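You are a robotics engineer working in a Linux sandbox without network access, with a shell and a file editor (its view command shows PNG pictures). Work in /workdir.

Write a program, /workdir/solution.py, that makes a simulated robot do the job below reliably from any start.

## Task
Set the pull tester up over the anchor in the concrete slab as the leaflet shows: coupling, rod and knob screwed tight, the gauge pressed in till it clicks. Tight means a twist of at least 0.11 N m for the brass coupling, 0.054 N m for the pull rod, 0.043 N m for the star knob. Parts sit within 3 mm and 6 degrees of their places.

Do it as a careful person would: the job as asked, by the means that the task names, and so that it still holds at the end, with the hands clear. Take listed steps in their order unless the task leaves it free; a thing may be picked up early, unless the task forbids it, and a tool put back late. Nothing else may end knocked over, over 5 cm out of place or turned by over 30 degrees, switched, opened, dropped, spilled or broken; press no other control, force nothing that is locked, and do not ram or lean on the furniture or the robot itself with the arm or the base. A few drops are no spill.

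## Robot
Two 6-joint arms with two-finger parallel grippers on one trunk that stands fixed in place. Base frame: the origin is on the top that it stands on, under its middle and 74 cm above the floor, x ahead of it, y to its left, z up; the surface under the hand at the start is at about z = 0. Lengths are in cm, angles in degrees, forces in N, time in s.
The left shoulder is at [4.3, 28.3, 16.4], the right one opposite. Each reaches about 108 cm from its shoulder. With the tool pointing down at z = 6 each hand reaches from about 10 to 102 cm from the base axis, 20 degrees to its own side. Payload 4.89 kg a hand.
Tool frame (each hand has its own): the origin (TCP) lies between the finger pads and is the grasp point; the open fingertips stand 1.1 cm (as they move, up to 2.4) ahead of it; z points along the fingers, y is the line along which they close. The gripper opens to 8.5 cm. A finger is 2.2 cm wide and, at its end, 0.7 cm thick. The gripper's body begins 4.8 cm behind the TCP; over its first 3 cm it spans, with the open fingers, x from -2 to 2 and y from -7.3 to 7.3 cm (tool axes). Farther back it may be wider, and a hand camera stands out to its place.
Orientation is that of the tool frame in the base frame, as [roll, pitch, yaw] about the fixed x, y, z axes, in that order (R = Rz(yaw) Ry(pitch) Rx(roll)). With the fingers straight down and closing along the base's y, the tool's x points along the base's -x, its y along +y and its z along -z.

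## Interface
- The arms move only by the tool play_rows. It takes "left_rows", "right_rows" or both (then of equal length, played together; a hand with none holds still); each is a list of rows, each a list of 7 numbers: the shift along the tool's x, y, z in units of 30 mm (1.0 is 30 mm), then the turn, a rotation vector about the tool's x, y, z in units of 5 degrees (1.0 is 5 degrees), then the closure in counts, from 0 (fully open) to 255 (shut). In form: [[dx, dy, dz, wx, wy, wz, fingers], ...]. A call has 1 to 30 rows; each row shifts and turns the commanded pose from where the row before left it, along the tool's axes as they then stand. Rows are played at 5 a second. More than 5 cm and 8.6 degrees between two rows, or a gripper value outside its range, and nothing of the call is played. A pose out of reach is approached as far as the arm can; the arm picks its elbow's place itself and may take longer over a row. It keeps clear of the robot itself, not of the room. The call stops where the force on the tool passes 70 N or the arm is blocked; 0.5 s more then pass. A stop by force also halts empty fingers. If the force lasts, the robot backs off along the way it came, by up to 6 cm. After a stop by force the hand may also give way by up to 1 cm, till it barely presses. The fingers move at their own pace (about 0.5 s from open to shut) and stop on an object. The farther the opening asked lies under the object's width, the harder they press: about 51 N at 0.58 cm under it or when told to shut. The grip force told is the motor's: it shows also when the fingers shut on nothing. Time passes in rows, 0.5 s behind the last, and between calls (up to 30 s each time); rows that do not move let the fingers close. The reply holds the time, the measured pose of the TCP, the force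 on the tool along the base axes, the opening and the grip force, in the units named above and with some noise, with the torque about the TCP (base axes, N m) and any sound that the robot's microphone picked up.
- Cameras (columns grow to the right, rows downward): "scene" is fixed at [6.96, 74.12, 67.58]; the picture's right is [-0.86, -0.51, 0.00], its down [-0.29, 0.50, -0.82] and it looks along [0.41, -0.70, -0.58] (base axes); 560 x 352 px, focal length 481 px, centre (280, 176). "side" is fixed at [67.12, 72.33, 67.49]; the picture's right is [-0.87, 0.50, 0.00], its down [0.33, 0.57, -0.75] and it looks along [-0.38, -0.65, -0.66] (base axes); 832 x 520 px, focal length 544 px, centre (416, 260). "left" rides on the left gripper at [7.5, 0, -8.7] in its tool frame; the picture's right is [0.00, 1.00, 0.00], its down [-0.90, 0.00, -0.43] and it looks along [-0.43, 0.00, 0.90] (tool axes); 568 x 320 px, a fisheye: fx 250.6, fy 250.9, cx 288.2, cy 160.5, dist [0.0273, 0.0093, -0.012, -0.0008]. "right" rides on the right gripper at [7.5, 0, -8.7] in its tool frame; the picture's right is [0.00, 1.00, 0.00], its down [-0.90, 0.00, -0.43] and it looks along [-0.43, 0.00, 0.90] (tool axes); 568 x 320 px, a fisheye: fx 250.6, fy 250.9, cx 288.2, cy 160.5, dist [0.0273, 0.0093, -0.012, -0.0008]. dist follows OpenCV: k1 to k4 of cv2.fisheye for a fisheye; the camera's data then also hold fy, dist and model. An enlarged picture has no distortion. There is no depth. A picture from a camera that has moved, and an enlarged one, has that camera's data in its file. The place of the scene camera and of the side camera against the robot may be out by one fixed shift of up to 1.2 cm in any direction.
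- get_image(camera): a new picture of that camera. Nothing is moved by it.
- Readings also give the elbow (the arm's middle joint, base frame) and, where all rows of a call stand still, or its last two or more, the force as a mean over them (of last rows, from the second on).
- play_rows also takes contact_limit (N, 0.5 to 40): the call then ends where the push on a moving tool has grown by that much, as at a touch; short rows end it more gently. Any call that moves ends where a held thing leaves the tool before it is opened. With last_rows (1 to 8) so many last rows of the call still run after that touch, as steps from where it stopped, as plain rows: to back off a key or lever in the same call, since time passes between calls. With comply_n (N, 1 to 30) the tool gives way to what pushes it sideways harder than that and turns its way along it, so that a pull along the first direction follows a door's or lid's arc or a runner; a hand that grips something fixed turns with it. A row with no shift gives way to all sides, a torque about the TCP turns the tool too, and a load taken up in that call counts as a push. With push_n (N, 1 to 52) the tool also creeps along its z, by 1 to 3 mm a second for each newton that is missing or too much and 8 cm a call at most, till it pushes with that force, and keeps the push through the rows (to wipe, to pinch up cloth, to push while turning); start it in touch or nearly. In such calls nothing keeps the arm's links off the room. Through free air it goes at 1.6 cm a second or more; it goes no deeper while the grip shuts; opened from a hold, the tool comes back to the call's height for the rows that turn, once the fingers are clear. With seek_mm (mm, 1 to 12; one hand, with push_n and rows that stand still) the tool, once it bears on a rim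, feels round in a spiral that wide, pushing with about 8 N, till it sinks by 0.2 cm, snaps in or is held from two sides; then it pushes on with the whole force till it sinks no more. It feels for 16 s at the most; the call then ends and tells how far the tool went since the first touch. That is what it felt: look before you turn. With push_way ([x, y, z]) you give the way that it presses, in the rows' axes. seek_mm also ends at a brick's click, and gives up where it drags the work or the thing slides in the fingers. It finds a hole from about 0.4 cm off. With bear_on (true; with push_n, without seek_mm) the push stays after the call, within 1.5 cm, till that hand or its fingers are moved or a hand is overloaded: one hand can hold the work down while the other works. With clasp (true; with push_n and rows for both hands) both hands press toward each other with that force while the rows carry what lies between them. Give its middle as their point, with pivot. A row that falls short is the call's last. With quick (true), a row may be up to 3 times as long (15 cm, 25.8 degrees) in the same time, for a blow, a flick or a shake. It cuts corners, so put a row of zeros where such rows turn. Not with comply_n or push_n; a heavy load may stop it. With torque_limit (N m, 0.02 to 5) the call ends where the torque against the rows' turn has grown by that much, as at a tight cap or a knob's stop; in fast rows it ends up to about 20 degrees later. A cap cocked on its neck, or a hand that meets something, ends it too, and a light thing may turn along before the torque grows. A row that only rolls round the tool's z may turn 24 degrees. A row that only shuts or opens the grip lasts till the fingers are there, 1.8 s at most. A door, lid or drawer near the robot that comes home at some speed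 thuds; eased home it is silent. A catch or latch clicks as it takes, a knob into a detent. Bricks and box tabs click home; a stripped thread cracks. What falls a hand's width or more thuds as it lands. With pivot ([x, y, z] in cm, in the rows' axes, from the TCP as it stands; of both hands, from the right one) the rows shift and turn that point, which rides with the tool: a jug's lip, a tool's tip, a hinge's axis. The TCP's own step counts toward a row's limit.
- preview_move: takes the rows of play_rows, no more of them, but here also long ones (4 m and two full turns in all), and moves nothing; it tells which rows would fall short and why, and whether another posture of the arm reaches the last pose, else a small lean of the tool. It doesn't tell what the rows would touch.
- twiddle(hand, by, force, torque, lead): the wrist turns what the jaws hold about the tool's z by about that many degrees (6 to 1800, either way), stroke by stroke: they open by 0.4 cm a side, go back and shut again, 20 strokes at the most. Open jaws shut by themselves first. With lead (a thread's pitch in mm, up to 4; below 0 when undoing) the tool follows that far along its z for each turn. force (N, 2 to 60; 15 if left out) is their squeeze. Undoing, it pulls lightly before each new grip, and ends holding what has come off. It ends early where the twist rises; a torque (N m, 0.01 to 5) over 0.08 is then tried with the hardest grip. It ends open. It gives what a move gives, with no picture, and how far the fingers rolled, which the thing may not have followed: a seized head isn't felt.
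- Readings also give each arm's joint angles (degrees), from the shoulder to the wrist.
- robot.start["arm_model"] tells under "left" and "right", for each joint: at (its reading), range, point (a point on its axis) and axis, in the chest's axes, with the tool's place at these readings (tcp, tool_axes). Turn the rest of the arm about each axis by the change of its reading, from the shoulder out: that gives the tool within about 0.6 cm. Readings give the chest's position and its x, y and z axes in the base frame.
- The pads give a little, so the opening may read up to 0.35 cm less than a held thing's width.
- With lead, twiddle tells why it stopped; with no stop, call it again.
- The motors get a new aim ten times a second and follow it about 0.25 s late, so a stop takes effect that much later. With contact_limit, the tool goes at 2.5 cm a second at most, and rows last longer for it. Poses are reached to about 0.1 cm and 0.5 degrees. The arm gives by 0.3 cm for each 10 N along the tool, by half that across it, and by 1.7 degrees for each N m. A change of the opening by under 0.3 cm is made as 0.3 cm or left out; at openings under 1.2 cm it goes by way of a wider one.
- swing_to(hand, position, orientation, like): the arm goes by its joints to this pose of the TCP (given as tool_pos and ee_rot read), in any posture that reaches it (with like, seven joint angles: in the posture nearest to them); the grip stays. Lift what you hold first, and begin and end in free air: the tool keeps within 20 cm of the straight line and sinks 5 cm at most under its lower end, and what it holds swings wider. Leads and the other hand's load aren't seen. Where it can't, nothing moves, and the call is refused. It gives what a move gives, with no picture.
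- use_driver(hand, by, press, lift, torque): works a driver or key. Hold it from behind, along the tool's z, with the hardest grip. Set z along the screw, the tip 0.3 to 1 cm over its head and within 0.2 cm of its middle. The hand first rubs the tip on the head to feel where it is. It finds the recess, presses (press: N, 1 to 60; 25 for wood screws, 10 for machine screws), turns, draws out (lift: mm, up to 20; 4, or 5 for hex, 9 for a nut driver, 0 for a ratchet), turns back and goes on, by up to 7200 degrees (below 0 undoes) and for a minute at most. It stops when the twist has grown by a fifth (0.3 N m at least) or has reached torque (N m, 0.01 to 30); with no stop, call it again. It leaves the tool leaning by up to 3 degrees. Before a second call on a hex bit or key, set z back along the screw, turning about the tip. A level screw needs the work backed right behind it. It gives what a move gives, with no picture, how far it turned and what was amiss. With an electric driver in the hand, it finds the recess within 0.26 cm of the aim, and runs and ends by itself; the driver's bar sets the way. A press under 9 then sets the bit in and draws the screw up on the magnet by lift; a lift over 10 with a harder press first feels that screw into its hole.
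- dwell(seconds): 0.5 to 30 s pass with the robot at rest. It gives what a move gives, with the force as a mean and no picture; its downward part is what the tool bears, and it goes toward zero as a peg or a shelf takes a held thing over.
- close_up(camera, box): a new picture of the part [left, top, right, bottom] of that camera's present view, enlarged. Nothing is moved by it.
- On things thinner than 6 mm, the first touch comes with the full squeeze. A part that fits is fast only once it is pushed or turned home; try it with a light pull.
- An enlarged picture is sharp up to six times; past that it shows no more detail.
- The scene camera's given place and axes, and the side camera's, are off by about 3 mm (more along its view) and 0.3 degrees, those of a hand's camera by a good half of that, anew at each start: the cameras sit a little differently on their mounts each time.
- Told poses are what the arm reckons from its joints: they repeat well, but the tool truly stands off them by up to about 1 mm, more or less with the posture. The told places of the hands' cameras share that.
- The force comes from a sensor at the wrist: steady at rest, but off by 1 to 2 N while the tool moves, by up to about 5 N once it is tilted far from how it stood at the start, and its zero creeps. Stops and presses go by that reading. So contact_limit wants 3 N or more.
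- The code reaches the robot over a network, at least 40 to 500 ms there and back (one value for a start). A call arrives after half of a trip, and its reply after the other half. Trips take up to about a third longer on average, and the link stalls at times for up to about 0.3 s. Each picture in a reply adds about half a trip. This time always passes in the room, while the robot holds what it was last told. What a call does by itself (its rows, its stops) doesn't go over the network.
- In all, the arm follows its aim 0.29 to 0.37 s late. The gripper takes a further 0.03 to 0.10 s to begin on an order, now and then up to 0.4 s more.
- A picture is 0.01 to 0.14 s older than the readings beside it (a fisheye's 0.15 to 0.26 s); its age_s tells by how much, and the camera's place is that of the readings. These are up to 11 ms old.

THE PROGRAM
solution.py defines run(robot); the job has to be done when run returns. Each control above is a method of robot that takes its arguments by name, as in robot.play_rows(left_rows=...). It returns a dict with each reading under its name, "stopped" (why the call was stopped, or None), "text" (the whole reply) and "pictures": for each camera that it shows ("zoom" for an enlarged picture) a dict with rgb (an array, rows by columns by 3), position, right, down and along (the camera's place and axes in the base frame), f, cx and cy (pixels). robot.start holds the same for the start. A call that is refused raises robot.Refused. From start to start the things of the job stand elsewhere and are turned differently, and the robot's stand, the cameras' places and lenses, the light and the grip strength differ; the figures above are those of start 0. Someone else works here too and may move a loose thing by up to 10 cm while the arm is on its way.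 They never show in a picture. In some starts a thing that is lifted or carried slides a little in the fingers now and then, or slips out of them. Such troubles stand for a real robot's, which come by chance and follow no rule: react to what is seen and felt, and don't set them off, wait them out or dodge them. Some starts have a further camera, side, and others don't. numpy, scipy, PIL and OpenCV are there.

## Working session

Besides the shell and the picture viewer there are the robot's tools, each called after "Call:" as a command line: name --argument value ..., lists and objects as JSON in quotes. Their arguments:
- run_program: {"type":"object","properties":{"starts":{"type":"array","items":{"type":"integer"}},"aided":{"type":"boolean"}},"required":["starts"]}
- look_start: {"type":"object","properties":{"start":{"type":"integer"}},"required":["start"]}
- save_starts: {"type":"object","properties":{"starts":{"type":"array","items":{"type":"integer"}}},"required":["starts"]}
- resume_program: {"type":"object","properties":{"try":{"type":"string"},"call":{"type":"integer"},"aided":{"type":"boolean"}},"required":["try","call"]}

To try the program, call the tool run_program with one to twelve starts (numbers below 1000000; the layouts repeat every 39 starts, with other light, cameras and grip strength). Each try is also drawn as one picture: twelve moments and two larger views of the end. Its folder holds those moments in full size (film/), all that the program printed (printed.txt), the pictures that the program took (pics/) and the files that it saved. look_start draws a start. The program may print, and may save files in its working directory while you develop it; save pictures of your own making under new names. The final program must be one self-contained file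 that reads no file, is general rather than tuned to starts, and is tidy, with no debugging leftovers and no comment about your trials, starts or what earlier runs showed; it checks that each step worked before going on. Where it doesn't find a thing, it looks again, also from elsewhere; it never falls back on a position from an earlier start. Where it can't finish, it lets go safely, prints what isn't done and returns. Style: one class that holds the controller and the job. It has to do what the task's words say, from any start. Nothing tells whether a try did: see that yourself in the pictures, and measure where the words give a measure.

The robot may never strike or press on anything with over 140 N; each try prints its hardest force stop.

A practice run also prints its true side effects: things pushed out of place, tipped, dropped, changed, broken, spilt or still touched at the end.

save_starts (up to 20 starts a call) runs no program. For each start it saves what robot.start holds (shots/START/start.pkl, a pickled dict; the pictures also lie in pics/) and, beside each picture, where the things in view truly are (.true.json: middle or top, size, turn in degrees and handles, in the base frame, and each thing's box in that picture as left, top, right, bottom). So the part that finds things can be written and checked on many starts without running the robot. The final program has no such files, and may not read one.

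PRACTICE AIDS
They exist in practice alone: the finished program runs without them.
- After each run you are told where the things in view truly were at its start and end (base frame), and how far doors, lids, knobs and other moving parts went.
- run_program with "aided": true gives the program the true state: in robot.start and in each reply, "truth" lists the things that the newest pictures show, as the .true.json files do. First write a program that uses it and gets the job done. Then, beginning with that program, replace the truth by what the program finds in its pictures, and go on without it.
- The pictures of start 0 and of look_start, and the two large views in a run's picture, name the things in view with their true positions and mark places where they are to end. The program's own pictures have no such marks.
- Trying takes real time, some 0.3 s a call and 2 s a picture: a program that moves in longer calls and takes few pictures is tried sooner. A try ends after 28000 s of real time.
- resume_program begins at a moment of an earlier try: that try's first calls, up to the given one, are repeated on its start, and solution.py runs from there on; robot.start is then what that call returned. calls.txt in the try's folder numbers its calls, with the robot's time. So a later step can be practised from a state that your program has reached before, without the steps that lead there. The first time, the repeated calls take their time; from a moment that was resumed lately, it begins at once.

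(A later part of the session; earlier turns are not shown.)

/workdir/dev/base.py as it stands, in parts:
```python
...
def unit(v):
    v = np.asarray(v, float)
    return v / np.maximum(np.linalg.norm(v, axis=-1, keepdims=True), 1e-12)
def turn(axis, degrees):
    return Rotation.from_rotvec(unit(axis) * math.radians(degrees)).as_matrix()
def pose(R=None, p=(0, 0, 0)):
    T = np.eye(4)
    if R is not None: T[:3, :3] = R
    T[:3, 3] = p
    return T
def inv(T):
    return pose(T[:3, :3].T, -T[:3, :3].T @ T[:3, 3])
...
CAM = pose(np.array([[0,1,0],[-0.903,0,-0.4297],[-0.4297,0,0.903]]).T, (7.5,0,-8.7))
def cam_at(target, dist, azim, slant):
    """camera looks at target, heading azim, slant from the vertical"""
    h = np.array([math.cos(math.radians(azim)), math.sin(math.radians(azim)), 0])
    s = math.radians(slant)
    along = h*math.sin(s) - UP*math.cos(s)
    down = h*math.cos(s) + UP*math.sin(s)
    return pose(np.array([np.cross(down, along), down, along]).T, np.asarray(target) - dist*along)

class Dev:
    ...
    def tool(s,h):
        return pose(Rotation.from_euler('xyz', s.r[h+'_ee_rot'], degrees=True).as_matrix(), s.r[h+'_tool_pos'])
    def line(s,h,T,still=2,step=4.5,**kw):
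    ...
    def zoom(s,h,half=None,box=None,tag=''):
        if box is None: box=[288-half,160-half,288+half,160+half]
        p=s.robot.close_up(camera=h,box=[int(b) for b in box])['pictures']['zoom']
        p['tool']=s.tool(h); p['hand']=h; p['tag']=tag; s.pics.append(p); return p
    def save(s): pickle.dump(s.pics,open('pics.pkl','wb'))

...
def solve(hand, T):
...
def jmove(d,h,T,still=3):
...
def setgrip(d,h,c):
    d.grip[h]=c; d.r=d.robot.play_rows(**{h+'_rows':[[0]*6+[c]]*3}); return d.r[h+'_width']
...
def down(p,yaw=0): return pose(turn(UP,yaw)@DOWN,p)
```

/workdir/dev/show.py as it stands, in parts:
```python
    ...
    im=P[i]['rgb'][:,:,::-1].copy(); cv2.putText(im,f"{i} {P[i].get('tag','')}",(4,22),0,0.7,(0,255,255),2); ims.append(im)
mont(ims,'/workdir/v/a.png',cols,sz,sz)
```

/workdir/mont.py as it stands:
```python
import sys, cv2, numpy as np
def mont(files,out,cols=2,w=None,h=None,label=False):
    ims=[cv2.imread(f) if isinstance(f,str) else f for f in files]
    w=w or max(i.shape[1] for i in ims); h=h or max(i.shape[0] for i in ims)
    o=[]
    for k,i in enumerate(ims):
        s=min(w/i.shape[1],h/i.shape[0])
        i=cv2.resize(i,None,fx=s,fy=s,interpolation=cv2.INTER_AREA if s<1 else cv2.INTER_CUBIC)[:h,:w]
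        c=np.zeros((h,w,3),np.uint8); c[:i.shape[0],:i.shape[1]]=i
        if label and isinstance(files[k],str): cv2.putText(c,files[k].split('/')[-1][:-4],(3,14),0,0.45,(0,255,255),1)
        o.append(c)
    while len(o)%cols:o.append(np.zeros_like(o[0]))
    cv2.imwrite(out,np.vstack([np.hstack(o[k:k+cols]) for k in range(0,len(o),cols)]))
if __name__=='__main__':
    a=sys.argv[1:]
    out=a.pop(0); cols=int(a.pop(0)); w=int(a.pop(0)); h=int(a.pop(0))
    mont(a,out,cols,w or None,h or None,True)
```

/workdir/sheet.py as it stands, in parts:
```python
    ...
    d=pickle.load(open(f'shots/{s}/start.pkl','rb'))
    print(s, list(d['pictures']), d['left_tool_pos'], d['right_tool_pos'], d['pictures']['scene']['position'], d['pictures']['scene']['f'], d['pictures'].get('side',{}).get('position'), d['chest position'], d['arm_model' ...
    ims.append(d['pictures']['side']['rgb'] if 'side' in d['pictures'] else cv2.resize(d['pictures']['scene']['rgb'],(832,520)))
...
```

```bash
cd /workdir; cat dev/base.py > solution.py; cat >> solution.py <<'EOF'
def run(robot):
    d=Dev(robot)
    first=robot.start['left_tool_pos'][0]<55
    for h in ('left','right'):
        T=d.tool(h); T[2,3]=42; d.line(h,T,0)
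    H=np.array([36,-18,36.])
    def view(tag,c,half,slant=90,dist=36):
        jmove(d,'left',cam_at(c,dist,-65,slant)@inv(CAM)); d.zoom('left',half,tag=tag); d.pics[-1]['other']=d.tool('right'); d.pics[-1]['w']=d.r['right_width']
    jmove(d,'left',down((40,30,45)))
    if first:
        jmove(d,'right',down(H,-65+180))
        for c in (0,75,165,255):
            w=setgrip(d,'right',c); view(f'front {w}',H+(0,0,4),60)
        setgrip(d,'right',0)
        jmove(d,'right',down(H,-65+90)); view('side',H+(0,0,6),75)
        jmove(d,'right',down(H,-65)); view('cam',H+(0,0,6),75)
        L=(('rod',(40.3,-8.4,12.3),0,1.2,50,-5),('coupling',(50.1,2.7,4.6),0,2.5,24,-2.9),('knob',(47.5,-25.5,3.9),4,5,26,-2.3),('bearing',(49.9,-4.5,2.6),0,3.2,24,-2),('washer',(33.3,-22.6,4.3),0,3,24,-2),('leg',(46.5,13.1,6.3),90,1.8,34,-3))
    else:
        L=(('gauge',(48.1,-23.6,5.0),90,4.9,26,-3),('bridge',(23.5,17.8,3.5),19,4,52,-2.4))
        if robot.start['left_tool_pos'][1]>15: L=(('cell',(25.5-2.55*.92,-7.8+2.55*.39,3.2),-23,5,60,-1.8),)
    cnt=lambda w:int(np.clip(round(255*(1-(w-0.05)/8.5)),0,255))
    for tag,p,yaw,w,half,dz in L:
        if np.isnan(solve('right',down(p,yaw))).any(): print('no',tag); continue
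        jmove(d,'left',down((40,35,45)))
        setgrip(d,'right',cnt(w+2))
        jmove(d,'right',down((p[0],p[1],32),yaw)); d.line('right',down(np.add(p,(0,0,3)),yaw),0); d.line('right',down(p,yaw),contact_limit=8)
        print(tag,setgrip(d,'right',cnt(w-0.6)),d.r['right_grip_force'])
        d.line('right',down((p[0],p[1],32),yaw))
        d.zoom('right',box=[208,120,368,280],tag=tag+' own')
        for tl,ya in ((0,115 if tag!='cell' else 25),(50,115)):
            T=pose(turn((np.cos(np.radians(25)),np.sin(np.radians(25)),0),tl)@down(H,ya)[:3,:3],H)
            jmove(d,'right',T); view(tag,H-dz*T[:3,2],half,90,32)
        jmove(d,'left',down((40,35,45)))
        jmove(d,'right',down((p[0],p[1],32),yaw)); d.line('right',down(np.add(p,(0,0,1.5)),yaw),0); d.line('right',down(np.add(p,(0,0,-0.1)),yaw),contact_limit=5,step=0.2)
        setgrip(d,'right',cnt(w+2)); d.line('right',down((p[0],p[1],32),yaw))
    d.save()
EOF
```

```text
(no output)
```

Call:
run_program --starts '[3,13,1]'

```text
start 3: the program ran to its end; ended at 349 s after 143 calls; force stops 0; side effects: none; picture: runs/006_start3/film.png
truly, at the start (base frame, cm): tester leg middle [19.3, 19.2, 3.2], turned 59.0 degrees; tester leg middle [46.1, 25.7, 3.2], turned -128.0 degrees; tester leg middle [46.5, 13.1, 3.2], turned -9.0 degrees; tester bridge middle [25.0, 38.9, 2.5], turned -116.0 degrees; load cell middle [22.2, -6.8, 2.0], turned 12.0 degrees; thrust bearing middle [49.9, -4.5, 0.6], turned 153.0 degrees; hardened washer middle [33.3, -22.6, 2.5], turned -90.0 degrees; brass coupling middle [50.1, 2.7, 1.7], turned -91.0 degrees; pull rod middle [40.3, -8.4, 7.1], turned -90.0 degrees; star knob middle [47.5, -25.5, 1.6], turned 64.0 degrees; force gauge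 middle [17.5, -27.1, 2.0], turned 31.0 degrees; pull tester leaflet middle [61.3, 30.3, 13.3], turned -91.0 degrees; gauge holder middle [32.5, -16.0, 1.4], turned -90.0 degrees; leg and bridge holder middle [25.6, 34.8, 1.5], turned -92.0 degrees
truly, at the end (base frame, cm): tester leg middle [19.3, 19.2, 3.2], turned 59.0 degrees; tester leg middle [46.1, 25.7, 3.2], turned -128.0 degrees; tester leg middle [46.5, 13.0, 3.2], turned -9.0 degrees; tester bridge middle [25.0, 38.9, 2.5], turned -116.0 degrees; load cell middle [22.2, -6.8, 2.0], turned 12.0 degrees; thrust bearing middle [50.0, -4.4, 0.6], turned 154.0 degrees; hardened washer middle [33.3, -22.6, 2.5], turned -90.0 degrees; brass coupling middle [50.1, 2.7, 1.7], turned -91.0 degrees; pull rod middle [40.3, -8.3, 7.1], turned -90.0 degrees; star knob middle [47.5, -25.5, 1.6], turned 64.0 degrees; force gauge middle [17.5, -27.1, 2.0], turned 31.0 degrees; pull tester leaflet middle [61.3, 30.3, 13.3], turned -91.0 degrees; leg and bridge holder middle [25.6, 34.8, 1.5], turned -92.0 degrees; gauge holder middle [32.5, -16.0, 1.4], turned -90.0 degrees
rod 1.15 24.4
coupling 2.59 40.6
knob 5.04 27.5
bearing 3.2 27.2
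washer 3.01 26.8
stopped stopped in row 10 (right hand): the force on the tool changed by as much as was asked; the commanded pose now lies on the row's line, as far along as the tool got
leg 1.76 27.2

start 13: the program ran to its end; ended at 103 s after 43 calls; force stops 0; side effects: none; picture: runs/006_start13/film.png
truly, at the start (base frame, cm): tester leg middle [45.4, -8.5, 3.2], turned 108.0 degrees; tester leg middle [17.2, 2.0, 3.2], turned 146.0 degrees; tester leg middle [34.6, 39.2, 3.2], turned -12.0 degrees; tester bridge middle [23.5, 17.8, 1.1], turned 19.0 degrees; load cell middle [15.5, -30.2, 1.4], turned 137.0 degrees; thrust bearing middle [23.4, -14.4, 1.4], turned 31.0 degrees; hardened washer middle [33.3, -32.6, 2.5], turned -90.0 degrees; brass coupling middle [44.1, -14.2, 1.7], turned 18.0 degrees; pull rod middle [40.3, -18.4, 7.1], turned -90.0 degrees; star knob middle [41.6, -39.8, 1.9], turned -127.0 degrees; force gauge middle [48.1, -23.6, 2.0], turned 172.0 degrees; pull tester leaflet middle [58.8, 20.7, 13.3], turned -90.0 degrees; gauge holder middle [32.5, -26.0, 1.4], turned -90.0 degrees; leg and bridge holder middle [37.1, 24.9, 1.5], turned -91.0 degrees
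truly, at the end (base frame, cm): tester leg middle [45.4, -8.5, 3.2], turned 108.0 degrees; tester leg middle [17.2, 2.0, 3.2], turned 146.0 degrees; tester leg middle [34.6, 39.2, 3.2], turned -12.0 degrees; tester bridge middle [23.2, 18.9, 1.1], turned 19.0 degrees; load cell middle [15.5, -30.2, 1.4], turned 137.0 degrees; thrust bearing middle [23.4, -14.4, 1.4], turned 31.0 degrees; hardened washer middle [33.3, -32.6, 2.5], turned -90.0 degrees; brass coupling middle [44.1, -14.2, 1.7], turned 18.0 degrees; pull rod middle [40.3, -18.4, 7.1], turned -90.0 degrees; star knob middle [41.6, -39.8, 1.9], turned -127.0 degrees; force gauge middle [48.0, -23.6, 2.0], turned 171.0 degrees; leg and bridge holder middle [37.3, 25.4, 1.5], turned -94.0 degrees; pull tester leaflet middle [58.8, 20.7, 13.3], turned -90.0 degrees
gauge 4.83 24.9
stopped stopped in row 11 (right hand): the force on the tool changed by as much as was asked; the commanded pose now lies on the row's line, as far along as the tool got
stopped stopped in row 3 (right hand): the force on the tool changed by as much as was asked; the commanded pose now lies on the row's line, as far along as the tool got
bridge 3.36 0.4
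stopped stopped in row 6 (right hand): the force on the tool changed by as much as was asked; the commanded pose now lies on the row's line, as far along as the tool got

start 1: the program ran to its end; ended at 48 s after 23 calls; force stops 1, the hardest at 108 N; side effects: none; picture: runs/006_start1/film.png
truly, at the start (base frame, cm): tester leg middle [13.0, 7.0, 3.2], turned -115.0 degrees; tester leg middle [43.7, 41.1, 3.2], turned -167.0 degrees; tester leg middle [32.2, 20.9, 0.9], turned -179.0 degrees; tester bridge middle [27.0, 44.2, 2.0], turned -157.0 degrees; load cell middle [25.5, -7.8, 1.4], turned -23.0 degrees; thrust bearing middle [20.1, -34.8, 0.6], turned -70.0 degrees; hardened washer middle [33.3, -27.6, 2.5], turned -90.0 degrees; brass coupling middle [45.1, 2.7, 1.7], turned -156.0 degrees; pull rod middle [40.3, -13.4, 7.1], turned -90.0 degrees; star knob middle [22.9, -25.7, 3.0], turned -79.0 degrees; force gauge middle [48.9, -6.2, 2.0], turned 149.0 degrees; pull tester leaflet middle [60.6, 31.0, 13.3], turned -92.0 degrees; gauge holder middle [32.5, -21.0, 1.4], turned -90.0 degrees; leg and bridge holder middle [26.5, 33.2, 1.5], turned -98.0 degrees
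truly, at the end (base frame, cm): tester leg middle [13.0, 7.0, 3.2], turned -115.0 degrees; tester leg middle [43.7, 41.1, 3.2], turned -167.0 degrees; tester leg middle [32.2, 20.9, 0.9], turned -179.0 degrees; tester bridge middle [27.0, 44.2, 2.0], turned -157.0 degrees; load cell middle [25.5, -7.8, 1.4], turned -23.0 degrees; thrust bearing middle [20.1, -34.8, 0.6], turned -70.0 degrees; hardened washer middle [33.3, -27.6, 2.5], turned -90.0 degrees; brass coupling middle [45.1, 2.7, 1.7], turned -156.0 degrees; pull rod middle [40.3, -13.4, 7.1], turned -90.0 degrees; star knob middle [22.9, -25.7, 3.0], turned -79.0 degrees; force gauge middle [48.9, -6.2, 2.0], turned 149.0 degrees; gauge holder middle [32.5, -21.0, 1.4], turned -90.0 degrees; pull tester leaflet middle [60.6, 31.0, 13.3], turned -92.0 degrees
stopped stopped in row 1 (right hand): the force on the tool changed by as much as was asked; the commanded pose now lies on the row's line, as far along as the tool got
cell 4.69 6.2
stopped stopped in row 7 (right hand): the force on the tool passed its limit at 108 N (the readings are from after the stop); the commanded pose is now the measured one
stopped stopped in row 2 (right hand): the force on the tool changed by as much as was asked; the commanded pose now lies on the row's line, as far along as the tool got
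```

```bash
cd /workdir; ls runs
```

```text
002_start0
003_start13
004_start0
005_start0
006_start1
006_start13
006_start3
```

```bash
cd /workdir; cat > dev/grid.py <<'EOF'
# rectify a picture onto a plane of the holder's tool frame, with a cm grid
import sys,pickle,cv2,numpy as np
sys.path.insert(0,'/workdir'); 
from mont import mont
from base import *
def proj(p,P):
    d=P-p['position']; z=d@p['along']
    return np.stack([p['f']*(d@p['right'])/z+p['cx'],p['f']*(d@p['down'])/z+p['cy']],-1)
def rect(p,o,u,v,ur,vr,s,step=1,gain=1.0):
    U,V=np.meshgrid(np.arange(ur[0],ur[1],1/s),np.arange(vr[0],vr[1],1/s))
    m=proj(p,o+U[...,None]*u+V[...,None]*v).astype(np.float32)-0.5
    im=cv2.remap(p['rgb'][:,:,::-1],m[...,0],m[...,1],cv2.INTER_CUBIC)
    im=np.ascontiguousarray((255*(im/255.)**gain).astype(np.uint8)); ov=im.copy()
    for a in np.arange(np.ceil(ur[0]/step)*step,ur[1],step):
        x=int(round((a-ur[0])*s)); cv2.line(ov,(x,0),(x,9999),(0,255,0),1); cv2.putText(im,f'{a:g}',(x+2,10),0,0.35,(0,255,255))
    for a in np.arange(np.ceil(vr[0]/step)*step,vr[1],step):
        y=int(round((a-vr[0])*s)); cv2.line(ov,(0,y),(9999,y),(0,255,0),1); cv2.putText(im,f'{a:g}',(0,y-2),0,0.35,(0,255,255))
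    return cv2.addWeighted(im,0.8,ov,0.2,0)
if __name__=='__main__':
    P=pickle.load(open('/workdir/runs/006_start3/pics.pkl','rb'))
    print([(i,p['tag']) for i,p in enumerate(P)])
    ims=[]
    for i in (0,1,2,3,5): T=P[i]['other']; ims.append(rect(P[i],T[:3,3],T[:3,1],T[:3,2],(-9,9),(-14,4),32,gain=0.5))
    T=P[4]['other']; ims.append(rect(P[4],T[:3,3],T[:3,0],T[:3,2],(-6,12),(-16,3),32,gain=0.5))
    mont(ims,'/workdir/v/a.png',3)
    mont([p['rgb'][:,:,::-1] for p in P[6:]],'/workdir/v/b.png',6,320,320)
EOF
cd dev; python3 grid.py
```

```text
[(0, 'front 8.51'), (1, 'front 6.0'), (2, 'front 3.01'), (3, 'front 0.0'), (4, 'side'), (5, 'cam'), (6, 'rod own'), (7, 'rod'), (8, 'rod'), (9, 'coupling own'), (10, 'coupling'), (11, 'coupling'), (12, 'knob own'), (13, 'knob'), (14, 'knob'), (15, 'bearing own'), (16, 'bearing'), (17, 'bearing'), (18, 'washer own'), (19, 'washer'), (20, 'washer'), (21, 'leg own'), (22, 'leg'), (23, 'leg')]
```

View /workdir/v/a.png

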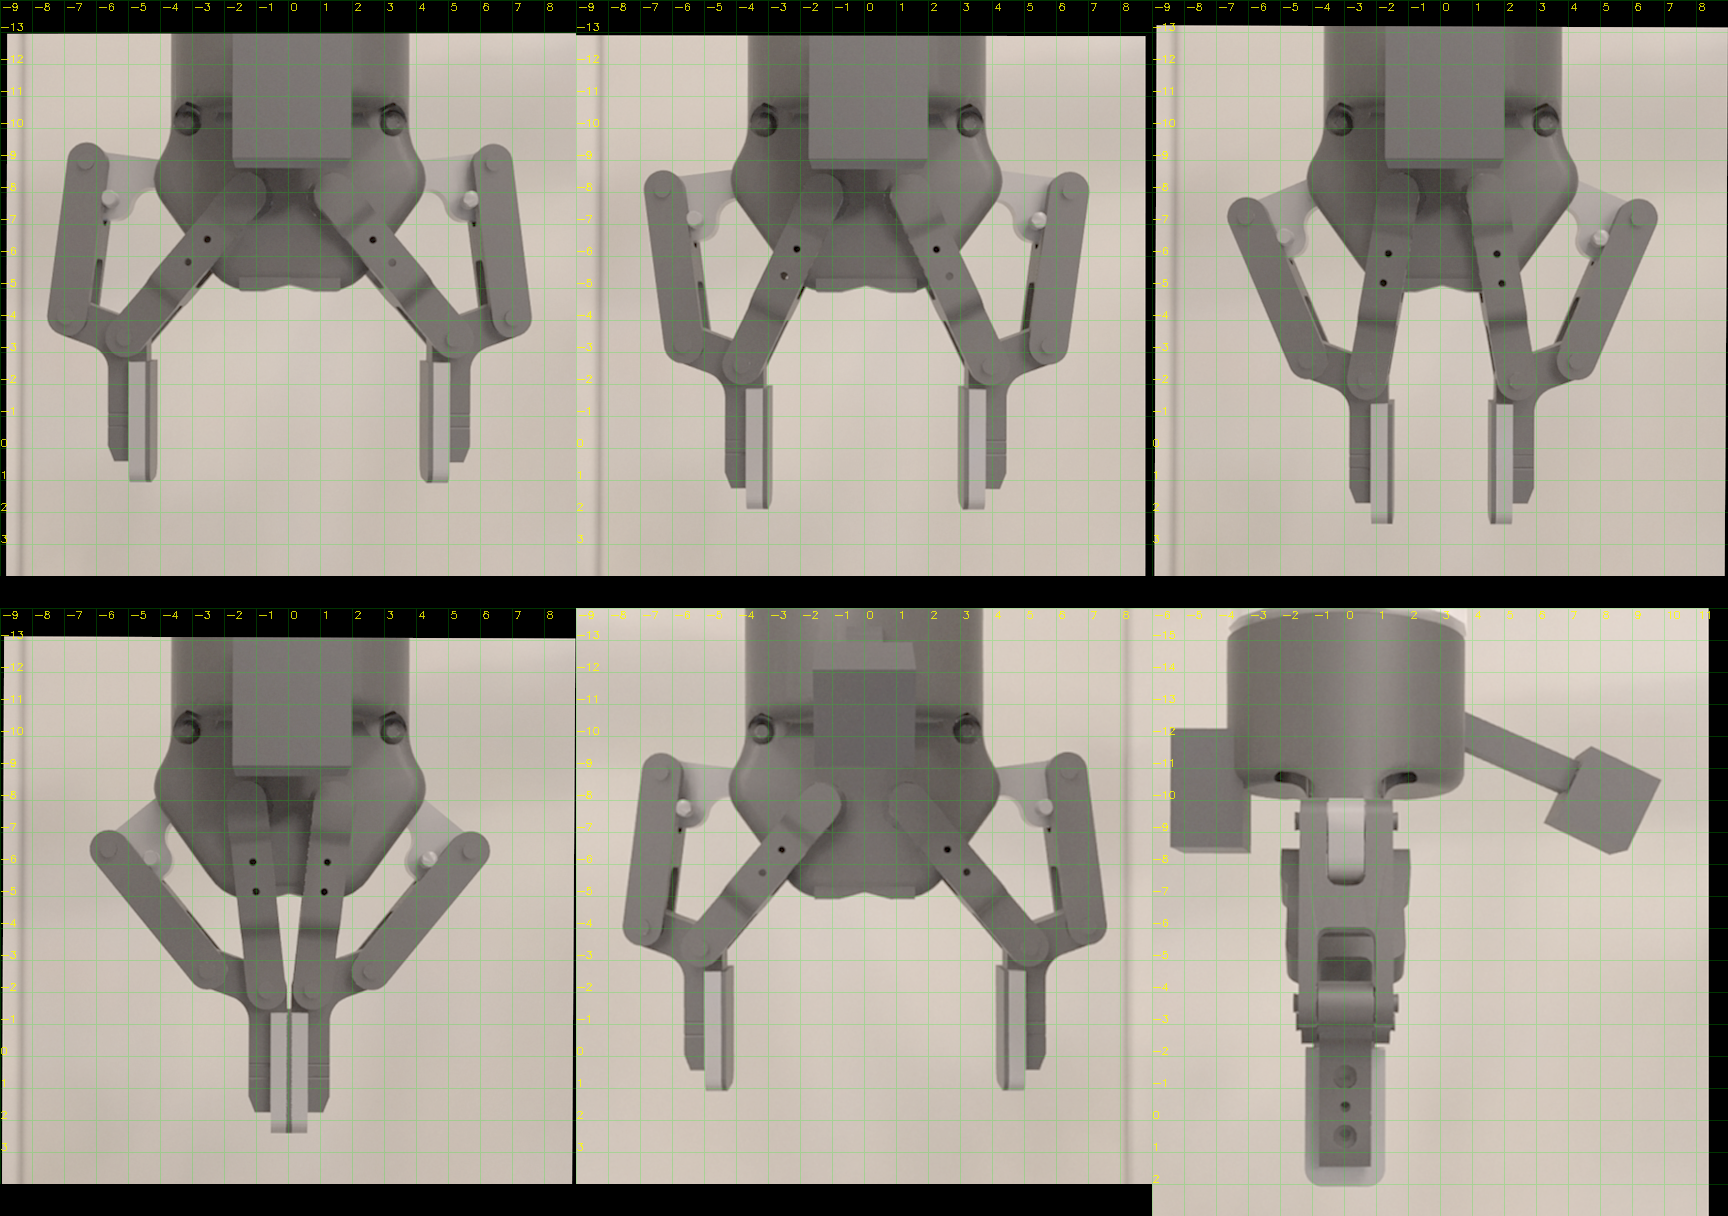

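View /workdir/v/b.png

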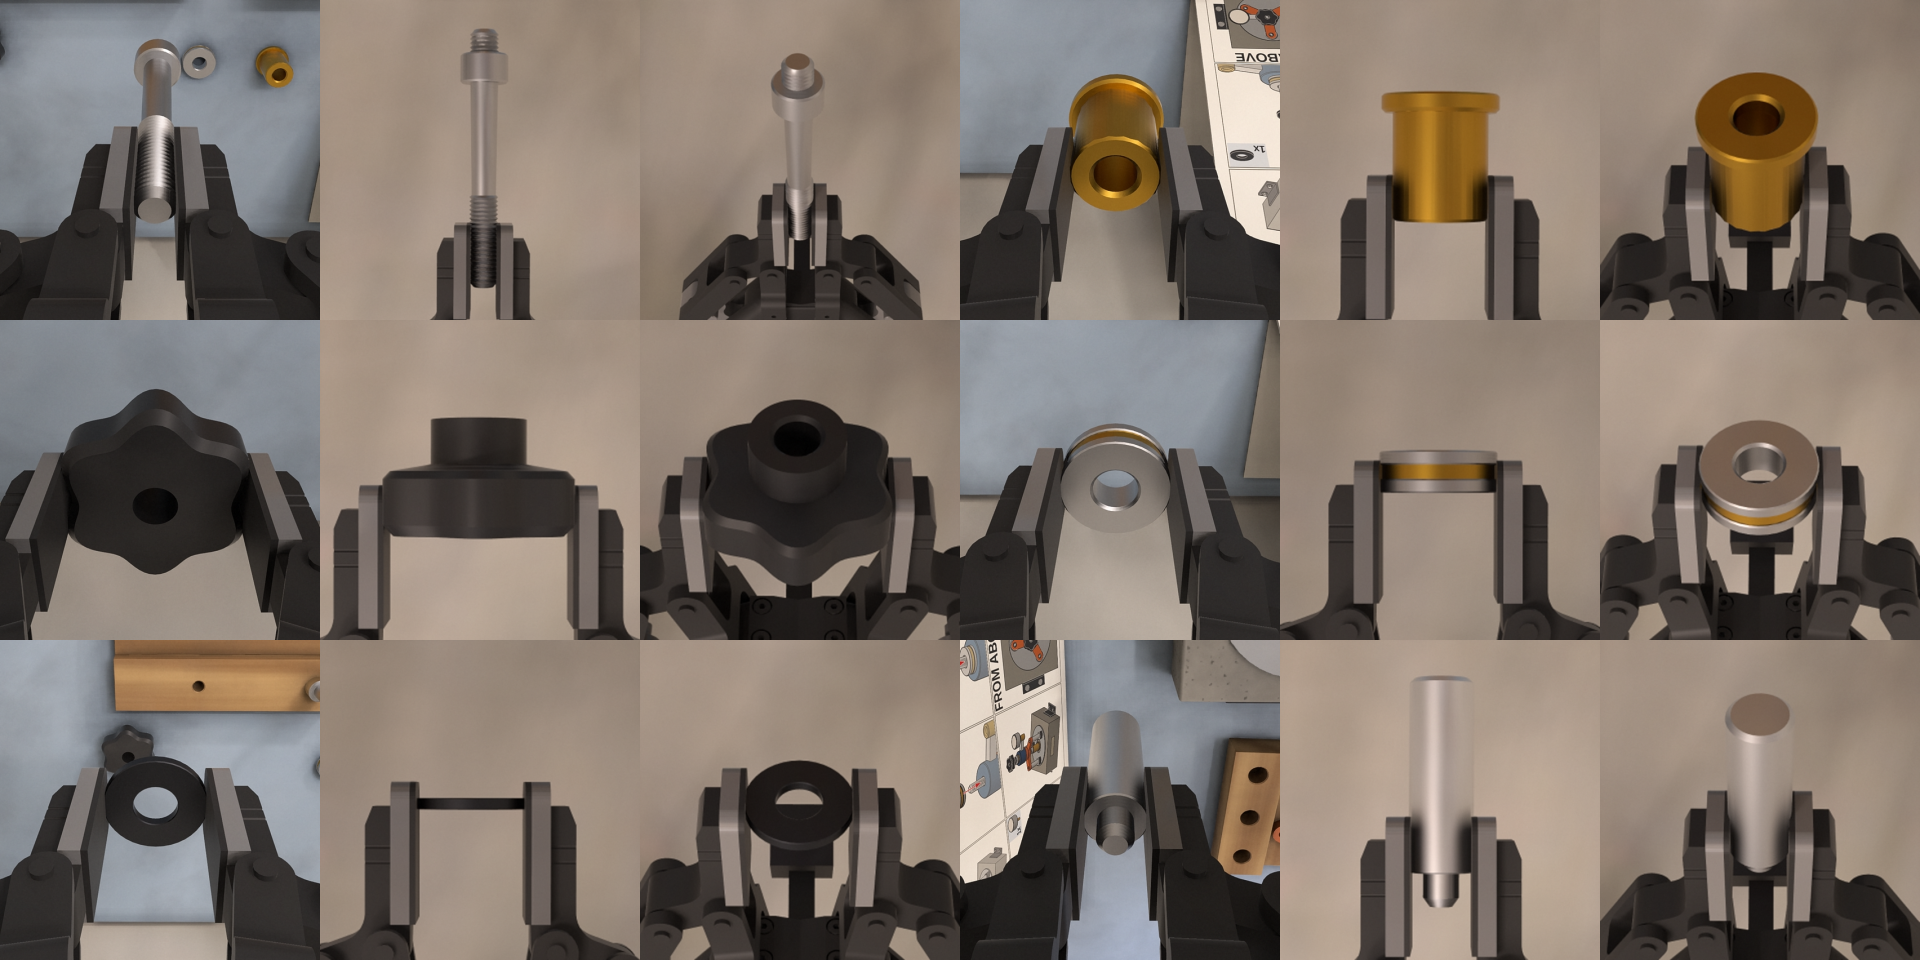

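```bash
cd /workdir/dev; cat > t2.py <<'EOF'
from grid import *
P=pickle.load(open('/workdir/runs/006_start3/pics.pkl','rb'))
G=pickle.load(open('/workdir/runs/006_start13/pics.pkl','rb'))
def g(p,ur,vr,s,step=0.5,gain=0.8):
    T=p['other']; u=np.cross(T[:3,2],p['along']); u/=np.linalg.norm(u)
    return rect(p,T[:3,3],u,T[:3,2],ur,vr,s,step,gain)
a=np.hstack([g(P[7],(-1.5,1.5),(-1,11),100),g(P[22],(-1.5,1.5),(-1,11),100)])
b=np.vstack([g(P[10],(-3,3),(0.8,4.8),100),g(P[13],(-3,3),(0.4,4.4),100,gain=.5),g(P[16],(-3,3),(0,4),100)])
c=np.vstack([g(G[1],(-3,3),(0.5,5.5),100),g(P[19],(-3,3),(0,3),100),np.zeros((400,600,3),np.uint8)])
cv2.imwrite('/workdir/v/a.png',np.hstack([a,b,c]))
EOF
python3 t2.py
```

```text
(no output)
```

View /workdir/v/a.png

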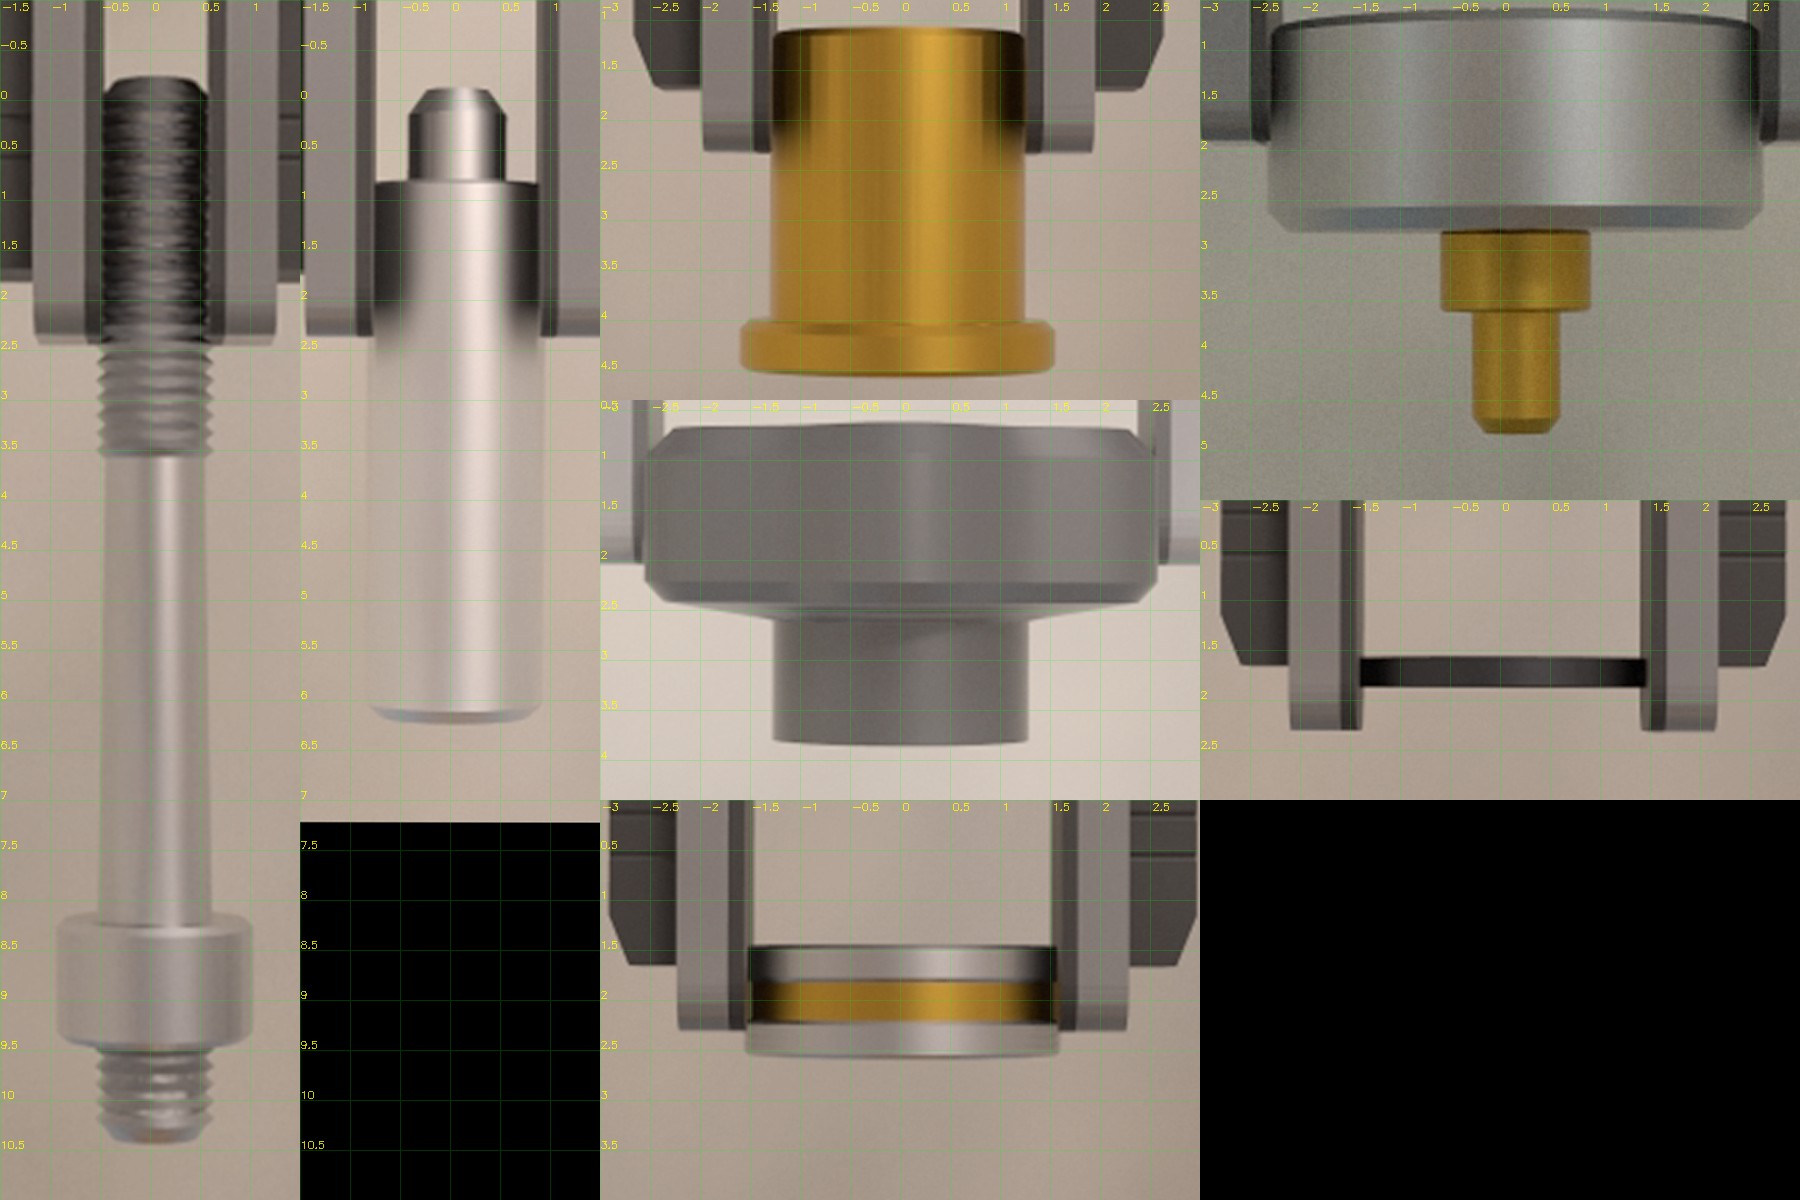

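```bash
cd /workdir/dev; cat > t3.py <<'EOF'
from grid import *
P=pickle.load(open('/workdir/runs/005_start0/pics.pkl','rb'))
def tri(obs,P=P):
    A=np.zeros((3,3));b=np.zeros(3)
    for i,u,v in obs:
        p=P[i]; d=unit(p['along']+p['right']*(u-p['cx'])/p['f']+p['down']*(v-p['cy'])/p['f']); M=np.eye(3)-np.outer(d,d); A+=M;b+=M@p['position']
    return np.linalg.solve(A,b).round(2)
print('stud top',tri([(0,249,268),(1,247,298),(2,282,278),(3,259,333),(6,181,330),(7,173,250)]))
print('socket top',tri([(0,248,403),(1,249,407),(3,377,377)]))
print('socket top',tri([(0,365,201),(1,366,252),(2,380,353),(3,233,230)]))
print('socket top',tri([(0,131,200),(1,122,252),(2,307,166),(3,165,402)]))
print('corner',tri([(0,473,492),(1,449,442),(2,167,463)]),tri([(0,27,490),(1,56,442),(3,375,503)]),tri([(0,475,46),(1,499,65),(2,549,367)]))
o=np.array([0,0,0.])
a=rect(P[0],np.array([0,0,6.5]),np.array([0,1.,0]),np.array([1.,0,0]),(-10,14),(22,44),40)
cv2.imwrite('/workdir/v/a.png',a)
EOF
python3 t3.py; cd ..; python3 - <<'EOF'
import sys; sys.path.insert(0,'dev')
from grid import *
ims=[]
for s in (3,12,13,8):
    p=pickle.load(open(f'shots/{s}/start.pkl','rb'))['pictures']['side']
    ims.append(rect(p,np.array([0,0,10.]),np.array([0,-1.,0]),np.array([-1.,0,0]),(-15,15),(-12,18),14,5,0.6))
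for s in (0,19,5,7):
    p=pickle.load(open(f'shots/{s}/start.pkl','rb'))['pictures']['side']
    ims.append(rect(p,np.array([0,0,0.]),np.array([-1.,0,0]),np.array([0,0,-1.]),(-15,25),(-38,2),10.5,5,0.6))
mont(ims,'v/b.png',4)
EOF
```

```text
stud top [31.97  0.55  7.67]
socket top [37.29  0.53  8.28]
socket top [29.33  5.22  8.17]
socket top [29.29 -4.11  8.18]
corner [41.43  9.93  6.22] [41.35 -8.88  6.16] [22.69  9.91  6.45]
```

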